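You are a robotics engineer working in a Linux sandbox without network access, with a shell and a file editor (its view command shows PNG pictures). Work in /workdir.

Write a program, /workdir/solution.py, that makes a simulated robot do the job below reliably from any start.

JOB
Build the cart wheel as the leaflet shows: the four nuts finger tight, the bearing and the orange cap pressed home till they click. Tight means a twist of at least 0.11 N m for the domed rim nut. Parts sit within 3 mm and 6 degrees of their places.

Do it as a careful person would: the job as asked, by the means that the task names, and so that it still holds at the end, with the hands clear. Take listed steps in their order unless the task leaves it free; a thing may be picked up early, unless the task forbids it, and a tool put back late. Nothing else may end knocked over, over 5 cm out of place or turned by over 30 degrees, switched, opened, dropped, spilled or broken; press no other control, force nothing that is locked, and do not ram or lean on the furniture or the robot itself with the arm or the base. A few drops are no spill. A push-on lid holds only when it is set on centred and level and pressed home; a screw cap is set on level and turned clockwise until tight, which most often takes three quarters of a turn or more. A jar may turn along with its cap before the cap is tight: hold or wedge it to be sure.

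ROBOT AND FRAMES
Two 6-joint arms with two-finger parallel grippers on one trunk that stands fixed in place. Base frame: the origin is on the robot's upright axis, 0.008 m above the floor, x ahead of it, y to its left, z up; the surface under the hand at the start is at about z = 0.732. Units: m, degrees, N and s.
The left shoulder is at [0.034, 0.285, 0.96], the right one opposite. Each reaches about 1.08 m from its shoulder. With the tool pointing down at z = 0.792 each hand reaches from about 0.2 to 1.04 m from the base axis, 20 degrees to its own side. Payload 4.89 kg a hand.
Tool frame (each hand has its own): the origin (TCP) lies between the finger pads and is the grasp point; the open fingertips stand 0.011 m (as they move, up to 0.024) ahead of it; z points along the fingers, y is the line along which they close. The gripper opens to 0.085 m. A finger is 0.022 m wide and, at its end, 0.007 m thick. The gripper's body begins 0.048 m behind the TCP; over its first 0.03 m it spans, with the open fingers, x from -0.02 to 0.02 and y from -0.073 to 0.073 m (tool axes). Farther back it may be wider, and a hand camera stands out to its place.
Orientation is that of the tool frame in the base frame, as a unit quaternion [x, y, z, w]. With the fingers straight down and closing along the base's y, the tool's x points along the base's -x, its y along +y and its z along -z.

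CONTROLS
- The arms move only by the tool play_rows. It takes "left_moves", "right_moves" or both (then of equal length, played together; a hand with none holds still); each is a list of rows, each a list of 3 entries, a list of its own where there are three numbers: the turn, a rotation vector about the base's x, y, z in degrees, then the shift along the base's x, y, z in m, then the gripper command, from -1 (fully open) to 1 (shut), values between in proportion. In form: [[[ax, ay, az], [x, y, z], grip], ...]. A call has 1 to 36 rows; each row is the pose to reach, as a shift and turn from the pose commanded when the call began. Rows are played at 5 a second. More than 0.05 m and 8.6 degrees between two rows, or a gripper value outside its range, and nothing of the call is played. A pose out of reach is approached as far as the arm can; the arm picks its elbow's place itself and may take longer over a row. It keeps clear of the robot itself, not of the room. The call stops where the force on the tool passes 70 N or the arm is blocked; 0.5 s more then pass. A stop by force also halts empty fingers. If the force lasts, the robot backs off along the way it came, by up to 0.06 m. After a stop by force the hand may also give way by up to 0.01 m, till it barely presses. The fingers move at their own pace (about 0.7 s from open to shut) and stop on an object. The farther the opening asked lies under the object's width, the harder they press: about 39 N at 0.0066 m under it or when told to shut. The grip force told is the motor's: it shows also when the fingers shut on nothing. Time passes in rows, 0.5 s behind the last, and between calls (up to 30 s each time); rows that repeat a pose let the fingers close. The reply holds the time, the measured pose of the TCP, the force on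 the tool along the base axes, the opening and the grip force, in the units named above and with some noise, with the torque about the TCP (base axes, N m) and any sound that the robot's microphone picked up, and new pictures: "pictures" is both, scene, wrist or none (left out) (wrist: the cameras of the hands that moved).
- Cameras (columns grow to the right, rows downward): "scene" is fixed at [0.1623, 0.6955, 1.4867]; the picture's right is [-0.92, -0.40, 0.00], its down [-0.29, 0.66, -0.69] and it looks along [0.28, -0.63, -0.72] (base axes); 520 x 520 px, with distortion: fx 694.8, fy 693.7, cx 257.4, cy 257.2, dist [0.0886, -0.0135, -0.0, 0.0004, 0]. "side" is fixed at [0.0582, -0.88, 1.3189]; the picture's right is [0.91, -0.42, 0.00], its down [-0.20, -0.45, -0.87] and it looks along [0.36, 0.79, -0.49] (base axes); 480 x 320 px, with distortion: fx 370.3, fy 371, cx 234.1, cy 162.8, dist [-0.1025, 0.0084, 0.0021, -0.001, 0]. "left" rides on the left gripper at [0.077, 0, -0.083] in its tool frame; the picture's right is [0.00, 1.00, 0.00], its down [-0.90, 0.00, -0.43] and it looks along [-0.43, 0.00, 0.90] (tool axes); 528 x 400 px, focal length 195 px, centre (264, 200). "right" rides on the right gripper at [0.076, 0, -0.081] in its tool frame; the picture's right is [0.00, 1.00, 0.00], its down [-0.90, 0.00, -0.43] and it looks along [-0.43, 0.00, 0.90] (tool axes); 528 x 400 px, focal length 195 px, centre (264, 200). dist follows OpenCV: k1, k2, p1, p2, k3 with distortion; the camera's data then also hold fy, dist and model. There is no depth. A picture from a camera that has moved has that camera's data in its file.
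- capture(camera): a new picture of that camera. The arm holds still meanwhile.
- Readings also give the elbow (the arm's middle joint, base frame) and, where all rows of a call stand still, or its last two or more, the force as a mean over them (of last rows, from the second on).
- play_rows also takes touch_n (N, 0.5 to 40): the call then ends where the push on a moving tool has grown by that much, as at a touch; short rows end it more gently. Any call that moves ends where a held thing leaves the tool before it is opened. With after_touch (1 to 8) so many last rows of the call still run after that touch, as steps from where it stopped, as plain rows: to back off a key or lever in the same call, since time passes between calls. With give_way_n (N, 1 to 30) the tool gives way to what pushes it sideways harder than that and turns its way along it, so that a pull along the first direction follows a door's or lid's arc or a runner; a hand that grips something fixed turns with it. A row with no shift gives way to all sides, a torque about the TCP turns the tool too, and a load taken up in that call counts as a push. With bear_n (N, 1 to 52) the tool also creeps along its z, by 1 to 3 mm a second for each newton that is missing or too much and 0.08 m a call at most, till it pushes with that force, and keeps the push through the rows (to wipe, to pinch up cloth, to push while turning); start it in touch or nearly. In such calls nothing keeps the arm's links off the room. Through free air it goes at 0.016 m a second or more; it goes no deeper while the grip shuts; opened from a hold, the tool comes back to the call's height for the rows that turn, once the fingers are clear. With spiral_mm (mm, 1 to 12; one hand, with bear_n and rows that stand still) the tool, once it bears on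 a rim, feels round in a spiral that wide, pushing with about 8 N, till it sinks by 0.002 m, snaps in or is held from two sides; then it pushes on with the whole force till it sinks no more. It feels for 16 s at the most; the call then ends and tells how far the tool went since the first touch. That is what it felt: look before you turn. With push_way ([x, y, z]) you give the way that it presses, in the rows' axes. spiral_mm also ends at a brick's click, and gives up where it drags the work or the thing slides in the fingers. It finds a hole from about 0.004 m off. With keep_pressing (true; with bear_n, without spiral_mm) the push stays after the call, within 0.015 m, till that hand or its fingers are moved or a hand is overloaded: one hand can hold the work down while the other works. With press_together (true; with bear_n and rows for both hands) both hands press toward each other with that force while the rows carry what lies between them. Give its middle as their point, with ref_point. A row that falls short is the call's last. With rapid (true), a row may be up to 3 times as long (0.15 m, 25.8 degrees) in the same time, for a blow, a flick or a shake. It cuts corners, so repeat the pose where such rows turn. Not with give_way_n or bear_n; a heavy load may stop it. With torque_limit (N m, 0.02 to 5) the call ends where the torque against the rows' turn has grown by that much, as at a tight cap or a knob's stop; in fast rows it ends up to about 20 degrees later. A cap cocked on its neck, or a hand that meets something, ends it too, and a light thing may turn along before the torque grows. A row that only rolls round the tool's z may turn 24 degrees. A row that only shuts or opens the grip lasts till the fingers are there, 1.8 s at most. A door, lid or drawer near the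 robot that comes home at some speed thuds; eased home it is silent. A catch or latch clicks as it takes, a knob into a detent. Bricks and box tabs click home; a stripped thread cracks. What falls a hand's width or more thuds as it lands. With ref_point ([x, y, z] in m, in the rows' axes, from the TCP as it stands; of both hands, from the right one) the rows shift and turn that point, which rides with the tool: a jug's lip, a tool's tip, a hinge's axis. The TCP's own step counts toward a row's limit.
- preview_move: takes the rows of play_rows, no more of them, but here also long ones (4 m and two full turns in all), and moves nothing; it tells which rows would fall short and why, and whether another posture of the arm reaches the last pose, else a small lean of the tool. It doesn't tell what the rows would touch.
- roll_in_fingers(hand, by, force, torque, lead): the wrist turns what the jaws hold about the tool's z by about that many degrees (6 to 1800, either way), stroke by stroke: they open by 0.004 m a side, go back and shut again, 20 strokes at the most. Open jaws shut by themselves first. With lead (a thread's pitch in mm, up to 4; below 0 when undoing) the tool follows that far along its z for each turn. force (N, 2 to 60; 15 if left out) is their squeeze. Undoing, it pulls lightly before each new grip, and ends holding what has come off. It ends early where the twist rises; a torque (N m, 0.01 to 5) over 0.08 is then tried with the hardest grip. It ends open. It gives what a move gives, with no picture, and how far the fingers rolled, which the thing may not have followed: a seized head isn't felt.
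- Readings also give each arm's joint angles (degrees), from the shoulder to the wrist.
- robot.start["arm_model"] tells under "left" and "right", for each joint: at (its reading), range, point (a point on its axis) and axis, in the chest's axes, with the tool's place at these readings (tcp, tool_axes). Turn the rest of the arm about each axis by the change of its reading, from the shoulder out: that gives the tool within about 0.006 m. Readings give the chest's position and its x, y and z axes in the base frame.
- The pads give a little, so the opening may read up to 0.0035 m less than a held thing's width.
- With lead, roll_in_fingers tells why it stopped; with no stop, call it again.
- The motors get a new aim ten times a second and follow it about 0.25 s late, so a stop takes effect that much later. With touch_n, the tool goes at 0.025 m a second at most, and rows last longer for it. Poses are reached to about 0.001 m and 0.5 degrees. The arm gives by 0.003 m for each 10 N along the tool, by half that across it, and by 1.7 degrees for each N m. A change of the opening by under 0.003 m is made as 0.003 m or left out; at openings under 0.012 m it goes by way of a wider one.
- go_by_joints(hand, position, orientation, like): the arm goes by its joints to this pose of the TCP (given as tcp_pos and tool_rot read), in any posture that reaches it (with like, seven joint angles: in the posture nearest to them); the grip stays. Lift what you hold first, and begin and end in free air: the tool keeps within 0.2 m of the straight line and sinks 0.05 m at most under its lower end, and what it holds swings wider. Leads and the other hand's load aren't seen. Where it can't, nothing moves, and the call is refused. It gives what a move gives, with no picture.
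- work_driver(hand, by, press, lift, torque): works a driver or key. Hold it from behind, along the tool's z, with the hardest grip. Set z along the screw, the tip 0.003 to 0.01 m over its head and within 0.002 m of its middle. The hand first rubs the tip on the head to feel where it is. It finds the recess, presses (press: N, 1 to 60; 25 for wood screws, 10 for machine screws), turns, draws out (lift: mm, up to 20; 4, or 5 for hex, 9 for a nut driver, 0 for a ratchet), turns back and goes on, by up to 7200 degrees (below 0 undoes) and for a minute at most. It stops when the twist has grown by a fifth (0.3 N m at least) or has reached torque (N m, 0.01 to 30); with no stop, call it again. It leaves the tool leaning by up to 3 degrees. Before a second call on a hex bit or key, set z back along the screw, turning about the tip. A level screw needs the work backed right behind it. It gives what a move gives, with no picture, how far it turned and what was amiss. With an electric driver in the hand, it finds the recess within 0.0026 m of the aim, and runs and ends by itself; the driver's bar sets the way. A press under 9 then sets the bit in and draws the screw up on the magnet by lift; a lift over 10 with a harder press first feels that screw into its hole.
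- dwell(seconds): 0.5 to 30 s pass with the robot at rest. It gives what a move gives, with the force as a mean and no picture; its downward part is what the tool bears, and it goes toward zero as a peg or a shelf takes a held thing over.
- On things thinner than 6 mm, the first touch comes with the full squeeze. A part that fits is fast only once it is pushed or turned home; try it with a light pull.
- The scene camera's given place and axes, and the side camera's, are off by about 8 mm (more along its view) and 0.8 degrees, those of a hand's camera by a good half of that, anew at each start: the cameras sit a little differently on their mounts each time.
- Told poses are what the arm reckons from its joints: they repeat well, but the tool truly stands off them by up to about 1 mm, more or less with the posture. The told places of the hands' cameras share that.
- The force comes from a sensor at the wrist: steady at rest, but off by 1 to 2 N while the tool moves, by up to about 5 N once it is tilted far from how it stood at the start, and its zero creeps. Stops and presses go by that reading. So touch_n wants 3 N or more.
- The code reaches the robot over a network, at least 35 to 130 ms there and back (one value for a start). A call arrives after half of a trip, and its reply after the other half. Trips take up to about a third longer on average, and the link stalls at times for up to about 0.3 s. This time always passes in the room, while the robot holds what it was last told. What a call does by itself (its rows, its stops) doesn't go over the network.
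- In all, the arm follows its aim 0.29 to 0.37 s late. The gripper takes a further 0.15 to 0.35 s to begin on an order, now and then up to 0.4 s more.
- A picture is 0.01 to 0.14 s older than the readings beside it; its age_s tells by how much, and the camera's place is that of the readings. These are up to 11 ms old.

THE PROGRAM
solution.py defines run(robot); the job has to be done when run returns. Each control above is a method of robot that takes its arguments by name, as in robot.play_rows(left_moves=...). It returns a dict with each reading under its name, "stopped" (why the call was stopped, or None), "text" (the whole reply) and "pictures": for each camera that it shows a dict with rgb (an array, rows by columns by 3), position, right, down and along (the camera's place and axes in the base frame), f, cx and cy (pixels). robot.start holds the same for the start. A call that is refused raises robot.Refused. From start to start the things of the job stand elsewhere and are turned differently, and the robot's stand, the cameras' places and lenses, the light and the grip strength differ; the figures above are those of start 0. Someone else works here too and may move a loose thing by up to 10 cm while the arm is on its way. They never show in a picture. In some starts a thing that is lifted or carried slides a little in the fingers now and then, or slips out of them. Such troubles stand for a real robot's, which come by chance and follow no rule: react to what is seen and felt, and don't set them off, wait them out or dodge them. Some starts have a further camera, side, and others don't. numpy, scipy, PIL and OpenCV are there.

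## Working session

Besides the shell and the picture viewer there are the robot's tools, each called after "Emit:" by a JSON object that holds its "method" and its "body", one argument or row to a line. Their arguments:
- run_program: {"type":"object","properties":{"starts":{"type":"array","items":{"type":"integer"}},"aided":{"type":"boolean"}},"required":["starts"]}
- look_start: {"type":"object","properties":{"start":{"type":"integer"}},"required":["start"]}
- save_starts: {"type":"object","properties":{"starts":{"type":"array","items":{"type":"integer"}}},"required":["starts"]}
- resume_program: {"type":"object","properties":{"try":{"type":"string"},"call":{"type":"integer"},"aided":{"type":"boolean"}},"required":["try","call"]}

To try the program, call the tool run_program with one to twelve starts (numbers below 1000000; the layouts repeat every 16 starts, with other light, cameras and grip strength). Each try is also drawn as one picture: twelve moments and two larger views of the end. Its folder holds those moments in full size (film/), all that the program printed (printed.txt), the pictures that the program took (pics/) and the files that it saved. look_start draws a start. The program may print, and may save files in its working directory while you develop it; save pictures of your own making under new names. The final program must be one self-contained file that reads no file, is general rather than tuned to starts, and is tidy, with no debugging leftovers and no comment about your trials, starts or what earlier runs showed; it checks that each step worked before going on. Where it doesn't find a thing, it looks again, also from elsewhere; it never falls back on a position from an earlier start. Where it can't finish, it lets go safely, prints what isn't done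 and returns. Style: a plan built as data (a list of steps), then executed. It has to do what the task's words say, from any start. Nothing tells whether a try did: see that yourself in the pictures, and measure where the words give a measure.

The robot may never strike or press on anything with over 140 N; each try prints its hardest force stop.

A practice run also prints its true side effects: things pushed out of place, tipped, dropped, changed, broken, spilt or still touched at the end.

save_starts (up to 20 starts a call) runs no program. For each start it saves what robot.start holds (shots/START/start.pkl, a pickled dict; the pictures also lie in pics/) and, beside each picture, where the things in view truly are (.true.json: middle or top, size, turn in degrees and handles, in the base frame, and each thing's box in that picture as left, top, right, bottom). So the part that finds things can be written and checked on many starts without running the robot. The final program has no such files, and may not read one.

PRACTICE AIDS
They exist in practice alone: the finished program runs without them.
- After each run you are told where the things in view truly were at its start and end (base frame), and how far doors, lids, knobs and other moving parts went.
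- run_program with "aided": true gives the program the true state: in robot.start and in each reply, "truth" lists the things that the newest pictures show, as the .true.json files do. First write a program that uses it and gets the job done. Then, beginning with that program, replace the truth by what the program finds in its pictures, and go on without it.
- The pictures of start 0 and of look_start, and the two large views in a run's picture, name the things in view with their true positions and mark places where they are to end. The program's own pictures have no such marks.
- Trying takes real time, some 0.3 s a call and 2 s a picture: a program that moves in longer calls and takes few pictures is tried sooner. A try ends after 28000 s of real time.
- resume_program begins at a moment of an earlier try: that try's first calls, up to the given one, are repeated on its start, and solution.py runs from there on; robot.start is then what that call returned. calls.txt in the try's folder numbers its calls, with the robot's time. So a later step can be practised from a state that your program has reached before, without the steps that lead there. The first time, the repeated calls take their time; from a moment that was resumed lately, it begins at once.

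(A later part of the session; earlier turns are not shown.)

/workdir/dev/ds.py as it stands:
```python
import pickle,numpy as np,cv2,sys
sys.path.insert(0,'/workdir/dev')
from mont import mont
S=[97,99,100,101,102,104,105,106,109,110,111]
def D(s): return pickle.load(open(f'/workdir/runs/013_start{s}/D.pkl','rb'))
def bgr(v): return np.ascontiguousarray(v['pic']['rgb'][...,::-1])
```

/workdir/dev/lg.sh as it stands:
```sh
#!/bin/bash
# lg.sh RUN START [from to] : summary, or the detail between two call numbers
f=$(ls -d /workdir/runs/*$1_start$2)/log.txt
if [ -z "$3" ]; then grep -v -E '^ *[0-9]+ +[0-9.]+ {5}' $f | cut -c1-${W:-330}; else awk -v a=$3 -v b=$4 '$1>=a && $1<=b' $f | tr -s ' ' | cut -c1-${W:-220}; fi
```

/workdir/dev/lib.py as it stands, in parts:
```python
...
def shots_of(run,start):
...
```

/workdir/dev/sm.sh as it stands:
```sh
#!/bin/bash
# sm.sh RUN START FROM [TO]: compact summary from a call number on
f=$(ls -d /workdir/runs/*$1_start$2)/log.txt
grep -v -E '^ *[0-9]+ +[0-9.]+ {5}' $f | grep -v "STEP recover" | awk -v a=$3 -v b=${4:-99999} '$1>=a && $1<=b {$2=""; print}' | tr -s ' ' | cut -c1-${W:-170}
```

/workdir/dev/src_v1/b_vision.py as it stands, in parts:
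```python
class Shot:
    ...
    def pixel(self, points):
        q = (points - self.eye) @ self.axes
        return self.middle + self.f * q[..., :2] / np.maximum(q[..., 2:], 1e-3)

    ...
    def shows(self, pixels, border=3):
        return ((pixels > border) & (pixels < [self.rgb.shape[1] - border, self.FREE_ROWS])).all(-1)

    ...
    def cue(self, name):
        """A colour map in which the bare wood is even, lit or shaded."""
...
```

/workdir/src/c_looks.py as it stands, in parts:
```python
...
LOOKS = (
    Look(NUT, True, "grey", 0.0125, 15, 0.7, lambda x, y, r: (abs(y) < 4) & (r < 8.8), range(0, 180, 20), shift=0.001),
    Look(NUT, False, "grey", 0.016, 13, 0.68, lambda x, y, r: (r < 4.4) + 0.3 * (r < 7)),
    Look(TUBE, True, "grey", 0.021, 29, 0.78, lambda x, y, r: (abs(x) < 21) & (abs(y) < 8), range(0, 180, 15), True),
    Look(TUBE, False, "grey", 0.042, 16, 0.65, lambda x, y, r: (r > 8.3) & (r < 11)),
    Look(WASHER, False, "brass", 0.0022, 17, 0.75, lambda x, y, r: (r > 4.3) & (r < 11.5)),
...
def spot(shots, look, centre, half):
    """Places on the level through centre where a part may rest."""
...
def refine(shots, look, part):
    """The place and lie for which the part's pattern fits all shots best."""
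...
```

View /workdir/start0/pics/000_scene.png

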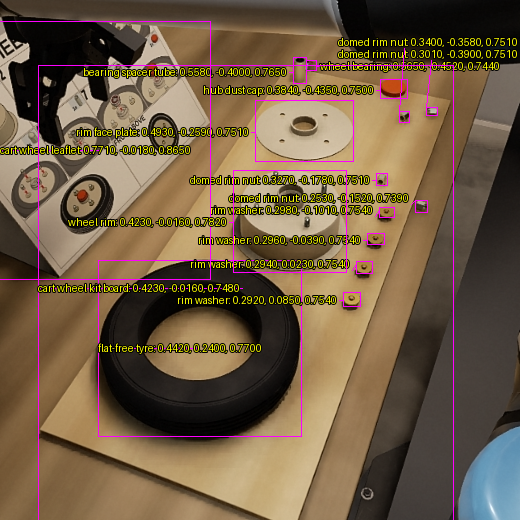

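```bash
cd /workdir && ls runs | tail -12; W=150 dev/sm.sh 031 123 0 | head -90
```

```text
029_start101
029_start97
029_start99
030_start112
030_start116
030_start122
030_start126
031_start123
031_start124
031_start125
031_start126
031_start127
0 STEP find_rim
15 calibrate [468. -39.5 751.4] [ 0.7 0.9 -0.7 6.2 23.4 -18.9]
18 feel_height 53.5
19 STEP find_plate
19 STEP find_tyre
21 STEP find_small_parts
35 survey <plate [ 57. -245. 0.] 0.00> <tyre [-35. 299. 0.] 0.00> <cap [ -30. -451. -12.] 0.95> <nut lying [ 76. -408. 0.] 0.92> <nut lying [-146. -11
35 STEP clear_tyre_seat
39 inspect <washer [-126. 105. 9.] lean=0 s=0.94 err=[ 1.5 -0.1 0.3] dyaw=90 tilt=0>
43 inspect <nut lying [-140. -117. 0.] lean=0 s=0.95 err=[2.9 1. 0.3] dyaw=-86 tilt=90> <washer [-128. -78. 9.] lean=0 s=0.90 err=[0.8 2.1 0.3] dyaw=9
47 inspect <washer [-127. 46. 9.] lean=0 s=0.92 err=[1.3 2.4 0.3] dyaw=90 tilt=0>
48 choose_grasp rough=False lean=0 roll=11 open=29
53 take True 22.7
63 inspect <washer [-128. -17. 9.] lean=0 s=0.89 err=[1. 1.2 0.3] dyaw=90 tilt=0>
64 choose_grasp rough=False lean=0 roll=17 open=29
69 take True 22.7
79 inspect <nut lying [ -89. -130. 0.] lean=0 s=0.91 err=[-0. -0.6 0.3] dyaw=-79 tilt=90>
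80 choose_grasp rough=False lean=6 roll=-108 open=24
86 take True 14.7
91 STEP fit_tyre
101 calibrate [467.6 -39.5 749.4] [2.1 2. 4.3 1.7 4.3 2.3]
105 find_big <tyre [-40. 305. 0.] lean=0 s=0.95 err=[0.4 0.5 0.3] dyaw=1 tilt=0>
106 choose_grasp rough=False lean=0 roll=5 open=75
111 take True 50.5
117 insert 19.3 of 17.0
122 feel_height 55.0
125 feel_height 54.7
127 STEP fit_plate
131 measure_wheel [469.5 -40. 749.3] 53.8 err [2.5 0. 0.3] 2.8
135 find_big <plate [ 62. -247. 2.] lean=4 s=0.75 err=[ 3.2 -0.4 2. ] dyaw=136 tilt=0>
136 choose_grasp rough=False lean=4 roll=-33 open=60
141 take True 48.0
146 insert 18.5 of 20.3
148 STEP measure_wheel
152 measure_wheel [468.2 -40. 749.3] 53.3 err [1.2 0. 0.3] 2.3
152 STEP fit_washer 0
156 inspect <nut lying [-143. -119. 0.] lean=0 s=0.96 err=[ 0.9 -1.4 0.3] dyaw=-84 tilt=90> <washer [-130. -80. 9.] lean=0 s=0.95 err=[0.2 0.3 0.3] dy
157 choose_grasp rough=False lean=0 roll=3 open=29
162 take True 22.7
167 TROUBLE fit_washer the washer slipped out of the fingers
167 STEP fit_washer 0
173 inspect <washer [-126. 106. 9.] lean=0 s=0.94 err=[1. 0.2 0.3] dyaw=68 tilt=0>
174 choose_grasp rough=False lean=0 roll=73 open=29
179 take True 22.7
183 TROUBLE fit_washer the washer slipped out of the fingers
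183 STEP fit_washer 0
189 inspect <washer [-125. 106. 9.] lean=0 s=0.88 err=[1.9 1.1 0.3] dyaw=90 tilt=0>
190 choose_grasp rough=False lean=0 roll=-62 open=29
195 take True 21.3
200 insert 5.2 of 7.2
206 STEP fit_washer 1
210 inspect <nut lying [-141. -119. 0.] lean=0 s=0.97 err=[ 2.4 -1. 0.3] dyaw=-86 tilt=90> <washer [-129. -80. 9.] lean=0 s=0.93 err=[1.2 0.2 0.3] dya
211 choose_grasp rough=False lean=0 roll=3 open=29
216 take True 21.3
221 TROUBLE fit_washer the washer slipped out of the fingers
221 STEP fit_washer 1
227 inspect <washer [-48. 23. 58.] lean=0 s=0.95 err=[ 1. -1.3 -0.9] dyaw=-85 tilt=180>
228 choose_grasp rough=True lean=12 roll=31 open=29
234 take True 21.3
244 inspect <washer [-125. 108. 9.] lean=0 s=0.92 err=[1. 2. 0.3] dyaw=-90 tilt=180>
245 choose_grasp rough=False lean=0 roll=66 open=29
250 take True 21.3
255 insert 7.0 of 7.2
261 STEP fit_washer 2
265 inspect <washer [23. 42. 58.] lean=0 s=0.80 err=[ 2.1 -0.1 -0.9] dyaw=26 tilt=0>
265 TROUBLE fit_washer the right hand finds no way to grip the washer
265 STEP fit_washer 2
269 inspect <washer [23. 43. 58.] lean=0 s=0.85 err=[ 2.2 0.5 -0.9] dyaw=26 tilt=0>
269 TROUBLE fit_washer the right hand finds no way to grip the washer
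269 STEP fit_washer 2
273 inspect
275 survey <nut lying [ -90. -180. 0.] 0.00> <nut lying [-141. -119. 0.] 0.97> <nut [ 79. 104. 0.] 0.96> <nut lying [24. 42. 58.] 0.71>
277 survey
291 survey <nut [64. 84. 58.] 0.89> <nut [-44. 43. 58.] 0.64>
321 survey <nut lying [-216. -345. -12.] 0.64>
344 survey
344 TROUBLE fit_washer no washer is to be seen
344 STEP fit_washer 2
351 survey
365 survey <nut [-229. -51. -12.] 0.62>
395 survey
415 survey
415 TROUBLE fit_washer no washer is to be seen
415 STEP fit_washer 2
417 survey
431 survey
461 survey
485 survey
485 TROUBLE fit_washer no washer is to be seen
485 STEP fit_washer 2
```

```bash
cd /workdir && W=240 dev/lg.sh 031 123 162 167; echo; W=240 dev/lg.sh 031 123 180 183; echo; W=240 dev/lg.sh 031 123 196 201; echo; W=240 dev/lg.sh 031 123 217 221; cat dev/t19.py dev/lib.py
```

```text
 162 269.9 move<rise r 3 [-129.7 -79.5 39.2] F [0. 0. 0.] Tz=-0.02 w=22.7/23 held[-0.6 -0. -1.6] tilt=0 
 162 269.9 take True 22.7
 164 273.8 glide<travel r 15 [ 37.2 39.7 100.5] F [-0. 0. 1.] Tz=0.0 w=22.7/22 held[-1. 0.3 -1.3] tilt=1 
 165 275.1 glide<settle_at r 3 [ 36.6 38.7 100.6] F [-0. 1. 0.] Tz=0.0 w=22.7/23 held[-1.3 -0.1 -1.2] tilt=1 
 166 277.0 lower<insert r 7 [37.5 39.4 91.5] F [-0. 0. 1.] Tz=0.0 w=22.7/22 held[-0.1 0.4 -1.3] tilt=2 the force on the tool changed by as much 
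 167 280.1 feel_round<insert r 4 [37.5 38.6 84. ] F [-0. 0. 1.] Tz=-0.01 w=17.3/0 held[ 2. 1.5 -4.8] tilt=59 the right tool went since the first touch: [-0.0001, -0.0007, -0.0068] the held thing left the tool; the commanded pose is now the 
 167 280.1 TROUBLE fit_washer the washer slipped out of the fingers
 167 280.1 STEP fit_washer 0

 181 301.1 glide<travel r 13 [ 37.4 38.7 100.5] F [-0. 0. 1.] Tz=0.01 w=22.7/22 held[ 0.5 0.9 -1.3] tilt=0 
 182 302.4 glide<settle_at r 3 [ 37.4 38.8 100.6] F [0. 0. 0.] Tz=0.01 w=22.7/22 held[ 0.6 0.8 -1.2] tilt=0 
 183 303.4 lower<insert r 7 [36. 39.4 92.9] F [-0. 1. 1.] Tz=0.01 w=15.2/0 held[ 7.1 14.1 13.1] tilt=0 the held thing left the tool; the comman 
 183 303.4 TROUBLE fit_washer the washer slipped out of the fingers
 183 303.4 STEP fit_washer 0

 197 325.1 glide<travel r 13 [36.8 39.8 98.3] F [-1. 0. 1.] Tz=0.01 w=21.3/19 held[1.8 0.2 0.5] tilt=1 
 198 326.4 glide<settle_at r 3 [36.5 38.7 98.7] F [-0. 0. 0.] Tz=0.0 w=21.3/18 held[1.5 0.2 0.9] tilt=1 
 199 328.2 lower<insert r 7 [37. 39.4 91.3] F [-0. 0. 1.] Tz=0.01 w=21.3/18 held[1.6 0.6 0.5] tilt=0 the force on the tool changed by as much 
 200 331.5 feel_round<insert r 4 [38.6 38.7 85. ] F [-0. 0. 2.] Tz=-0.01 w=21.3/18 held[ 1.7 0. -0.8] tilt=4 the right tool went since the first touch: [0.0016, -0.0006, -0.0058] it sank and bears again, or is held from two sides; the comma
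 200 331.5 insert 5.2 of 7.2
 201 332.9 grip<let_go r 1 [38.6 38.7 84.9] F [-0. 1. 1.] Tz=0.0 w=32.5/0 

 218 357.5 glide<travel r 12 [-40.5 35.7 97.4] F [-0. 0. 0.] Tz=0.0 w=21.3/18 held[-0.4 -0.6 0.6] tilt=1 
 219 358.9 glide<settle_at r 3 [-39.1 36. 98.3] F [-0. 0. 0.] Tz=0.01 w=21.3/18 held[ 0.1 -0.3 0.5] tilt=1 
 220 360.6 lower<insert r 7 [-39.7 36.5 91.3] F [-0. 1. 1.] Tz=-0.01 w=21.3/18 held[ 0.4 -0.9 0.5] tilt=1 the force on the tool changed by as much 
 221 363.6 feel_round<insert r 4 [-40.2 37.2 84.9] F [0. 0. 0.] Tz=0.0 w=19.5/0 held[ 0.3 -7.5 -1.9] tilt=100 the right tool went since the first touch: [-0.0007, 0.0007, -0.0063] the held thing left the tool; the commanded pose is now the 
 221 363.6 TROUBLE fit_washer the washer slipped out of the fingers
 221 363.6 STEP fit_washer 1
from lib import *
for run,s in (('031',123),('031',126),('030',126),('030',112),('026',112),('031',127)):
    G=shots_of(run,s); log=open(f'/workdir/runs/{run}_start{s}/log.txt').read().split('\n')
    def last(word,k): n=[int(l.split()[0]) for l in log if word in l][0]; return [G(j) for j in sorted(j for j in G if j<=n)[-k:]]
    cal,mw=last('  calibrate',4),last('  measure_wheel',3)
    c,m=fit_mount(cal,mw[0].b[0]); print(s,c*1e3,m*1e3,[round(agreement([x],lambda _:placed(DRUM_OUTLINE,c,np.eye(3))),2).item() for x in cal])
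    if s==123:
        row=[]
        for x in cal:
            im=x.raw.copy()
            for p in x.pixel(placed(DRUM_OUTLINE,c,np.eye(3))[0]): cv2.circle(im,tuple(int(v) for v in p.round()),0,(0,0,255))
            row.append(im[:260])
        cv2.imwrite('/tmp/a.png',np.vstack([np.hstack(row[:2]),np.hstack(row[2:])]))
    c,m=fit_mount(cal+mw,c); print('   ',c*1e3,m*1e3)
import sys,time,glob; sys.path.insert(0,'/workdir/dev')
from ds import *
exec(''.join(open(f).read() for f in sorted(glob.glob('/workdir/src/*.py'))))
np.set_printoptions(precision=1,suppress=True,linewidth=190)
M=pickle.load(open('/workdir/dev/M.pkl','rb'))
def setup(s):
    d=D(s); top=M[s,'cal'][:3]; zb=top[2]-0.0557
    wood=np.median(d['sur2']['pic']['rgb'][60:228].reshape(-1,3),0)
    return d,top,zb,lambda k:Shot(d[k]['pic'],M[s,'cal'][3:],wood)
def shots_of(run,start):
    out={}
    with open(glob.glob(f'/workdir/runs/*{run}_start{start}/shots.pkl')[0],'rb') as f:
        while True:
            try: n,pic,mount,wood,truth,b=pickle.load(f)
            except EOFError: break
            out[n]=(pic,mount,wood,truth,b)
    class G(dict):
        def __call__(s,n):
            pic,mount,wood,truth,b=s[n]; x=Shot(dict(pic,rgb=cv2.imdecode(pic['rgb'],1)),mount,wood); x.truth=truth; x.b=b; x.raw=np.ascontiguousarray(cv2.imdecode(pic['rgb'],1)[...,::-1]); return x
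    return G(out)
def ortho(x,c,half,im=None,res=0.0004):
    P=grid(np.array(c),(half,half,0),res); n=int(round(len(P)**.5)); return x.sample(x.raw if im is None else im,x.pixel(P.reshape(n,n,3)),cv2.INTER_CUBIC)
def g8(a,k=300): return np.clip(128+k*a,0,255).astype(np.uint8)
```

```bash
cd /workdir/dev && cat > t20.py <<'E'
from lib import *
G=shots_of('031',123); ks=sorted(G); print([k for k in ks if 260<k<295])
x=G(265)
for t in x.truth:
    if 'washer' in t['name'] : print(t['name'],(np.array(t['centre'])-x.b[0])*1e3,t['tilt'],t['foot_top_z'])
row=[cv2.resize(G(k).raw[:260,80:450],None,fx=1.4,fy=1.4) for k in (265,277,279,281)]
cv2.imwrite('/tmp/a.png',np.vstack([np.hstack(row[:2]),np.hstack(row[2:])]))
E
python3 t20.py; cat exp4.py | head -60
```

```text
[261, 263, 264, 265, 267, 268, 269, 271, 272, 273, 275, 277, 279, 281, 283, 285, 287, 289, 291, 293]
rim washer [33.8 42.  60.7] 6 [0.807, 0.813]
rim washer [55.8 93.  55.7] 180 [0.804, 0.806]
rim washer [15.8 45.  59.7] 0 [0.808, 0.81]
rim washer [-43.2  34.   59.7] 180 [0.808, 0.81]

def exp(self):
    arm, bench = self.right, self.bench
    def truth(p): return np.array(_true("washer", p)["centre"])
    y = 0.105
    self.views(arm, bench.on_board(-0.128, y), 0.2, 0)
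    c = truth(bench.on_board(-0.128, y)); yaw = _true("washer", c)["yaw"]
    R = rotation(wrap(yaw + 22.5, 45) * Z) @ DOWN
    part = Part(WASHER, at_height(c, bench.board[2] + PEG_SEAT), R @ DOWN); bench.loose.append(part)
    self.take(arm, part)
    spot = bench.on_board(-0.115, 0.16)
    self.travel(arm, spot + 0.036 * Z, R); arm.lower(spot + 0.024 * Z, R); arm.let_go(0.028); arm.rise(0.008)
    rng = np.random.default_rng(int(c[0] * 1e3 + c[2] * 1e6)); res = open("res.txt", "w", buffering=1)
    for k in range(90):
        lean, press, dx, off, shut = rng.choice([4, 8, 13, 20]), rng.choice([0, 1]), rng.choice([-3, 0, 3]), rng.choice([0, 11, 22.5]), rng.choice([19.2, 20.2])
        c = truth(spot); yaw = _true("washer", c)["yaw"]
        T = rotation((wrap(yaw + off, 45) - 90) * Z)
        R = T @ DOWN @ rotation(lean * Y)
        corner = min((np.array([s * 0.011, 0, fingertip(0.022)]) for s in (-1, 1)), key=lambda q: (R @ q)[2])
        shift = -R @ corner + dx / 1000 * unit((R @ (corner * X)) * [1, 1, 0])
        p = at_height(c, bench.board[2]) + shift; arm.opening = 0.028
        self.settle_at(arm, p + 0.012 * Z, R); arm.lower(p, R); a = f"{(arm.place[2]-p[2])*1e3:.1f} "; p = arm.place
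        if press: arm.rise(-press / 1000)
        arm.grip(shut / 1000); a += f"{arm.width*1e3:.1f} {arm.squeeze:.0f} "; stop = arm.reply["stopped"]
        arm.rise(0.009, step=0.003); stop = stop or arm.reply["stopped"]
        q = arm.aim[0]; arm.play([(q + d, R) for d in (0.01 * Z, 0.03 * X + 0.01 * Z, 0.06 * X + 0.01 * Z, 0.03 * X + 0.01 * Z, 0.01 * Z) * 2])
        a += f"{arm.width*1e3:.1f} {arm.squeeze:.0f}"; ok = truth(spot)[2] > bench.board[2] + 0.003
        print(lean, press, dx, off, shut, int(ok), _true('washer', spot)['tilt'], a, stop, file=res)
        if ok: arm.move(spot + shift + 0.01 * Z); arm.lower(spot + shift, R)
        arm.grip(0.028); 
        if arm.reply["stopped"]: print("open", arm.reply["stopped"], file=res)
        arm.rise(0.012)
Job.exp = exp
PLAN[2:] = [("exp", Job.exp)]
TRIES = 1
```

View /tmp/a.png

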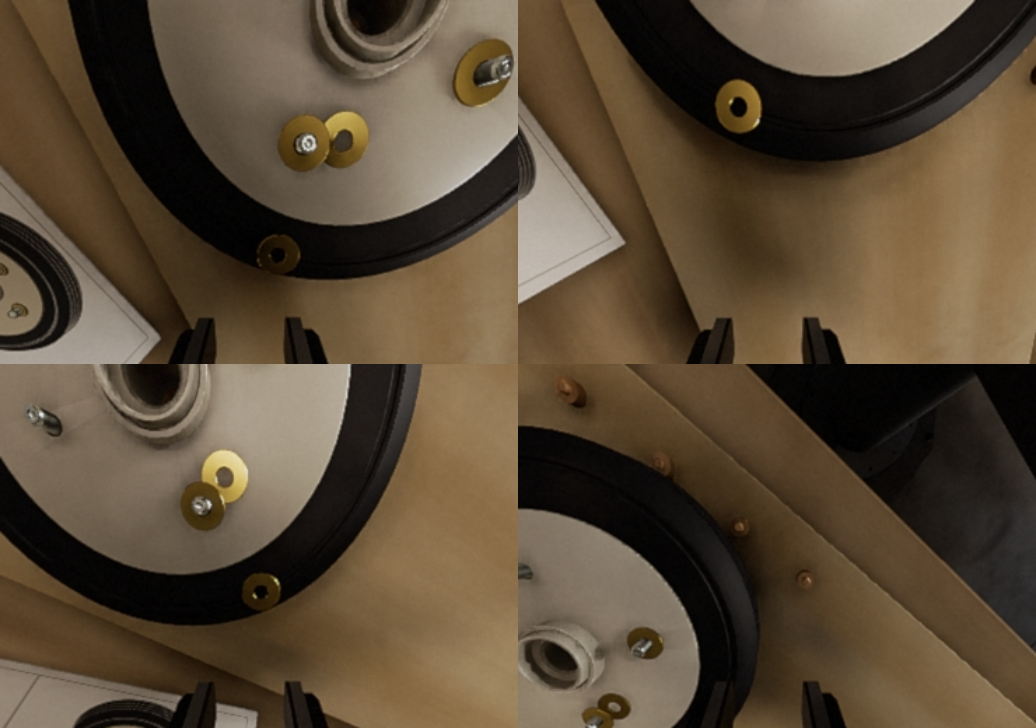

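```bash
cd /workdir/dev && cat > t20.py <<'E'
from lib import *
G=shots_of('031',123); ks=sorted(G)
x=G(265); c=x.b[0]+np.array([55.8,93,54.6])/1e3
for k in [k for k in ks if 185<k<345]:
    s=G(k)
    if not s.shows(s.pixel(c),15): continue
    print(k,s.pixel(c).round(),[(l.kind.name[:3]+l.cue[0],round(float(p.score),2)) for l in LOOKS for p in spot([s],l,c,0.012)])
for kk in ((204,205,206),(263,264,265),(267,268,269),(271,272,273)):
    S=[G(k) for k in kk]
    print(kk,[(l.kind.name[:3]+l.cue[0],round(float(q.score),2),(q.foot-c)*1e3) for l in LOOKS for p in spot(S,l,c,0.012) for q in [refine(S,l,p)]])
E
python3 t20.py
```

```text
205 [328. 162.] [('nutg', 0.65), ('wasb', 0.93)]
206 [258. 179.] [('nutg', 0.69), ('wasb', 0.82)]
226 [320. 209.] [('nutg', 0.52), ('wasb', 0.91)]
259 [59. 59.] [('nutg', 0.6), ('wasb', 0.92)]
260 [ 69. 145.] [('wasb', 0.89)]
261 [138. 129.] [('nutg', 0.58), ('wasb', 0.92)]
263 [208. 178.] [('nutg', 0.66), ('wasb', 0.92)]
265 [279. 180.] [('nutg', 0.68), ('wasb', 0.8)]
267 [190. 207.] [('nutg', 0.58), ('wasb', 0.81)]
269 [234. 162.] [('nutg', 0.62), ('wasb', 0.69)]
272 [266. 199.] [('nutg', 0.7), ('wasb', 0.62)]
273 [202. 164.] [('nutg', 0.61), ('wasb', 0.91)]
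275 [230. 195.] [('nutg', 0.68), ('wasb', 0.89)]
277 [242.  75.] [('nutg', 0.6), ('wasb', 0.91), ('wasm', 0.6)]
279 [266. 160.] [('nutg', 0.68), ('wasb', 0.9)]
285 [501. 196.] [('wasb', 0.74)]
311 [ 88. 101.] [('nutg', 0.69), ('wasb', 0.93), ('wasm', 0.64)]
313 [391. 120.] [('wasb', 0.87), ('wasm', 0.8)]
(204, 205, 206) [('nutg', 0.86, array([  0.9,  -0.3, -12.4])), ('wasb', 0.92, array([-0.2, -0.6,  2.8]))]
(263, 264, 265) [('wasb', 0.89, array([0.5, 0.3, 3. ]))]
(267, 268, 269) [('wasb', 0.0, array([1., 2., 0.]))]
(271, 272, 273) [('wasb', 0.83, array([0.2, 0.9, 2.4]))]
```

```bash
cd /workdir && grep -n TROUBLE runs/031_start125/log.txt | head -3; n=$(grep TROUBLE runs/031_start125/log.txt | head -1 | awk '{print $1}'); W=260 dev/lg.sh 031 125 $((n-9)) $((n+1)); cat dev/jumps.py; grep -h -B1 "TROUBLE.*slipped" runs/0{27,28,29,30,31}_*/log.txt | grep -v "^--" | grep -v TROUBLE | tr -s ' ' | cut -c1-150
```

```text
392: 378  688.2 TROUBLE fit_nut the nut slipped out of the fingers
580: 582  936.4 TROUBLE fit_nut no nut is to be seen
681: 702 1030.8 TROUBLE fit_nut no nut is to be seen
 369 675.1 glide<travel r 4 [-119.9 -335.5 80.2] F [ 0. 0. -0.] Tz=-0.02 w=0.0/28 PIC
 369 675.1 inspect <nut lying [-170. -356. -12.] lean=0 s=0.91 err=[ 0.1 -0.2 -0.5] dyaw=-87 tilt=90> <tube [-159. -316. 0.] lean=0 s=0.89 err=[-0.4 -0.4 -0.5] dyaw=-159 tilt=0>
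 370 675.1 choose_grasp rough=True lean=20 roll=9 open=32
 371 678.3 glide<travel r 7 [-182.8 -356.1 41.7] F [ 0. -1. -0.] Tz=0.04 w=31.9/0 
 372 679.6 glide<settle_at r 3 [-183.2 -355.1 41.7] F [-0. -1. -1.] Tz=0.03 w=31.9/0 
 373 682.5 lower<close_on r 12 [-183.4 -356.4 13.9] F [ 0. -0. -0.] Tz=0.02 w=31.9/0 the force on the tool changed by as much 
 374 683.4 move<rise r 1 [-183.4 -356.4 13.9] F [ 0. -0. -0.] Tz=0.02 w=31.9/0 
 375 684.9 grip<close_on r 1 [-183.5 -356.2 15. ] F [0. 0. 2.] Tz=0.02 w=18.1/37 
 376 686.2 move<rise r 3 [-183.8 -356.3 23.7] F [ 0. -0. -1.] Tz=0.0 w=18.1/37 held[-0.7 1.6 0. ] tilt=89 
 376 686.2 take True 18.1
 378 688.2 glide<travel r 12 [-157.2 -373.7 75.7] F [-1. 0. -0.] Tz=-0.01 w=0.0/30 held[ -80.6 -113.9 73.9] tilt=90 heard: thud the held thing left the tool; the comman 
 378 688.2 TROUBLE fit_nut the nut slipped out of the fingers
 378 688.2 STEP fit_nut 1
 379 689.5 grip<let_go r 1 [-157.5 -373.6 75.8] F [-1. -0. 0.] Tz=0.0 w=22.9/0 heard: thud 
import glob,re,sys,numpy as np
for f in sorted(sum((glob.glob(f'/workdir/runs/{r}_start*/log.txt') for r in sys.argv[1].split(',')),[])):
    out=[];step='';first=None
    for l in open(f):
        if 'STEP' in l: step=l.split()[3].replace('fit_','')[:4]
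        if ' F [' not in l: continue
        m=re.search(r'held\[(.*?)\] tilt=(\d+)',l)
        if not m: first=None; continue
        v=np.array([float(x) for x in m.group(1).split()]); t=float(l.split()[1])
        if first is None: first=v; t0=t; continue
        if 'glide' in l and 1.6<abs(v-first).max()<12: out.append(f"{l.split()[0]}{step}+{t-t0:.0f}s{tuple((v-first).round().astype(int).tolist())}".replace(' ','')); first=v
    print(f.split('/')[-2].replace('_start','/'),*out)
 143 226.5 glide<travel r 14 [ 26.5 -111.9 125.6] F [-0. 1. -0.] Tz=0.03 w=18.2/2 held[-58.7 -49.7 75.8] tilt=19 the held thing left the tool; the com
 167 280.1 feel_round<insert r 4 [37.5 38.6 84. ] F [-0. 0. 1.] Tz=-0.01 w=17.3/0 held[ 2. 1.5 -4.8] tilt=59 the right tool went since the first touch
 183 303.4 lower<insert r 7 [36. 39.4 92.9] F [-0. 1. 1.] Tz=0.01 w=15.2/0 held[ 7.1 14.1 13.1] tilt=0 the held thing left the tool; the comman 
 221 363.6 feel_round<insert r 4 [-40.2 37.2 84.9] F [0. 0. 0.] Tz=0.0 w=19.5/0 held[ 0.3 -7.5 -1.9] tilt=100 the right tool went since the first touc
 533 958.8 glide<travel r 20 [ -63.6 -389. 89.3] F [ 0. -0. 1.] Tz=0.0 w=0.0/41 held[ 22.1 -70.2 57.6] tilt=90 the held thing left the tool; the comma
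 604 1068.2 glide<travel r 21 [ 4.9 -289.8 86.5] F [-0. -1. 1.] Tz=0.0 w=0.0/30 held[-79.9 -1.2 58.7] tilt=0 the held thing left the tool; the comman 
 626 1096.3 glide<travel r 17 [ 2.7 -200.1 92.5] F [-1. -0. 1.] Tz=0.0 w=0.0/11 held[-18.6 -78.1 64.4] tilt=0 the held thing left the tool; the comman
 378 688.2 glide<travel r 12 [-157.2 -373.7 75.7] F [-1. 0. -0.] Tz=-0.01 w=0.0/30 held[ -80.6 -113.9 73.9] tilt=90 heard: thud the held thing left th
 149 238.5 glide<travel r 15 [ 23.9 -96.2 124.5] F [ 0. 0. -0.] Tz=0.01 w=0.0/16 held[-70.9 -9.5 70.4] tilt=22 the held thing left the tool; the comma
 546 939.2 glide<travel r 21 [ 101.4 -293.8 83.8] F [-1. -1. 0.] Tz=0.0 w=0.0/36 held[-57.4 -47.2 55.2] tilt=0 the held thing left the tool; the comma
```

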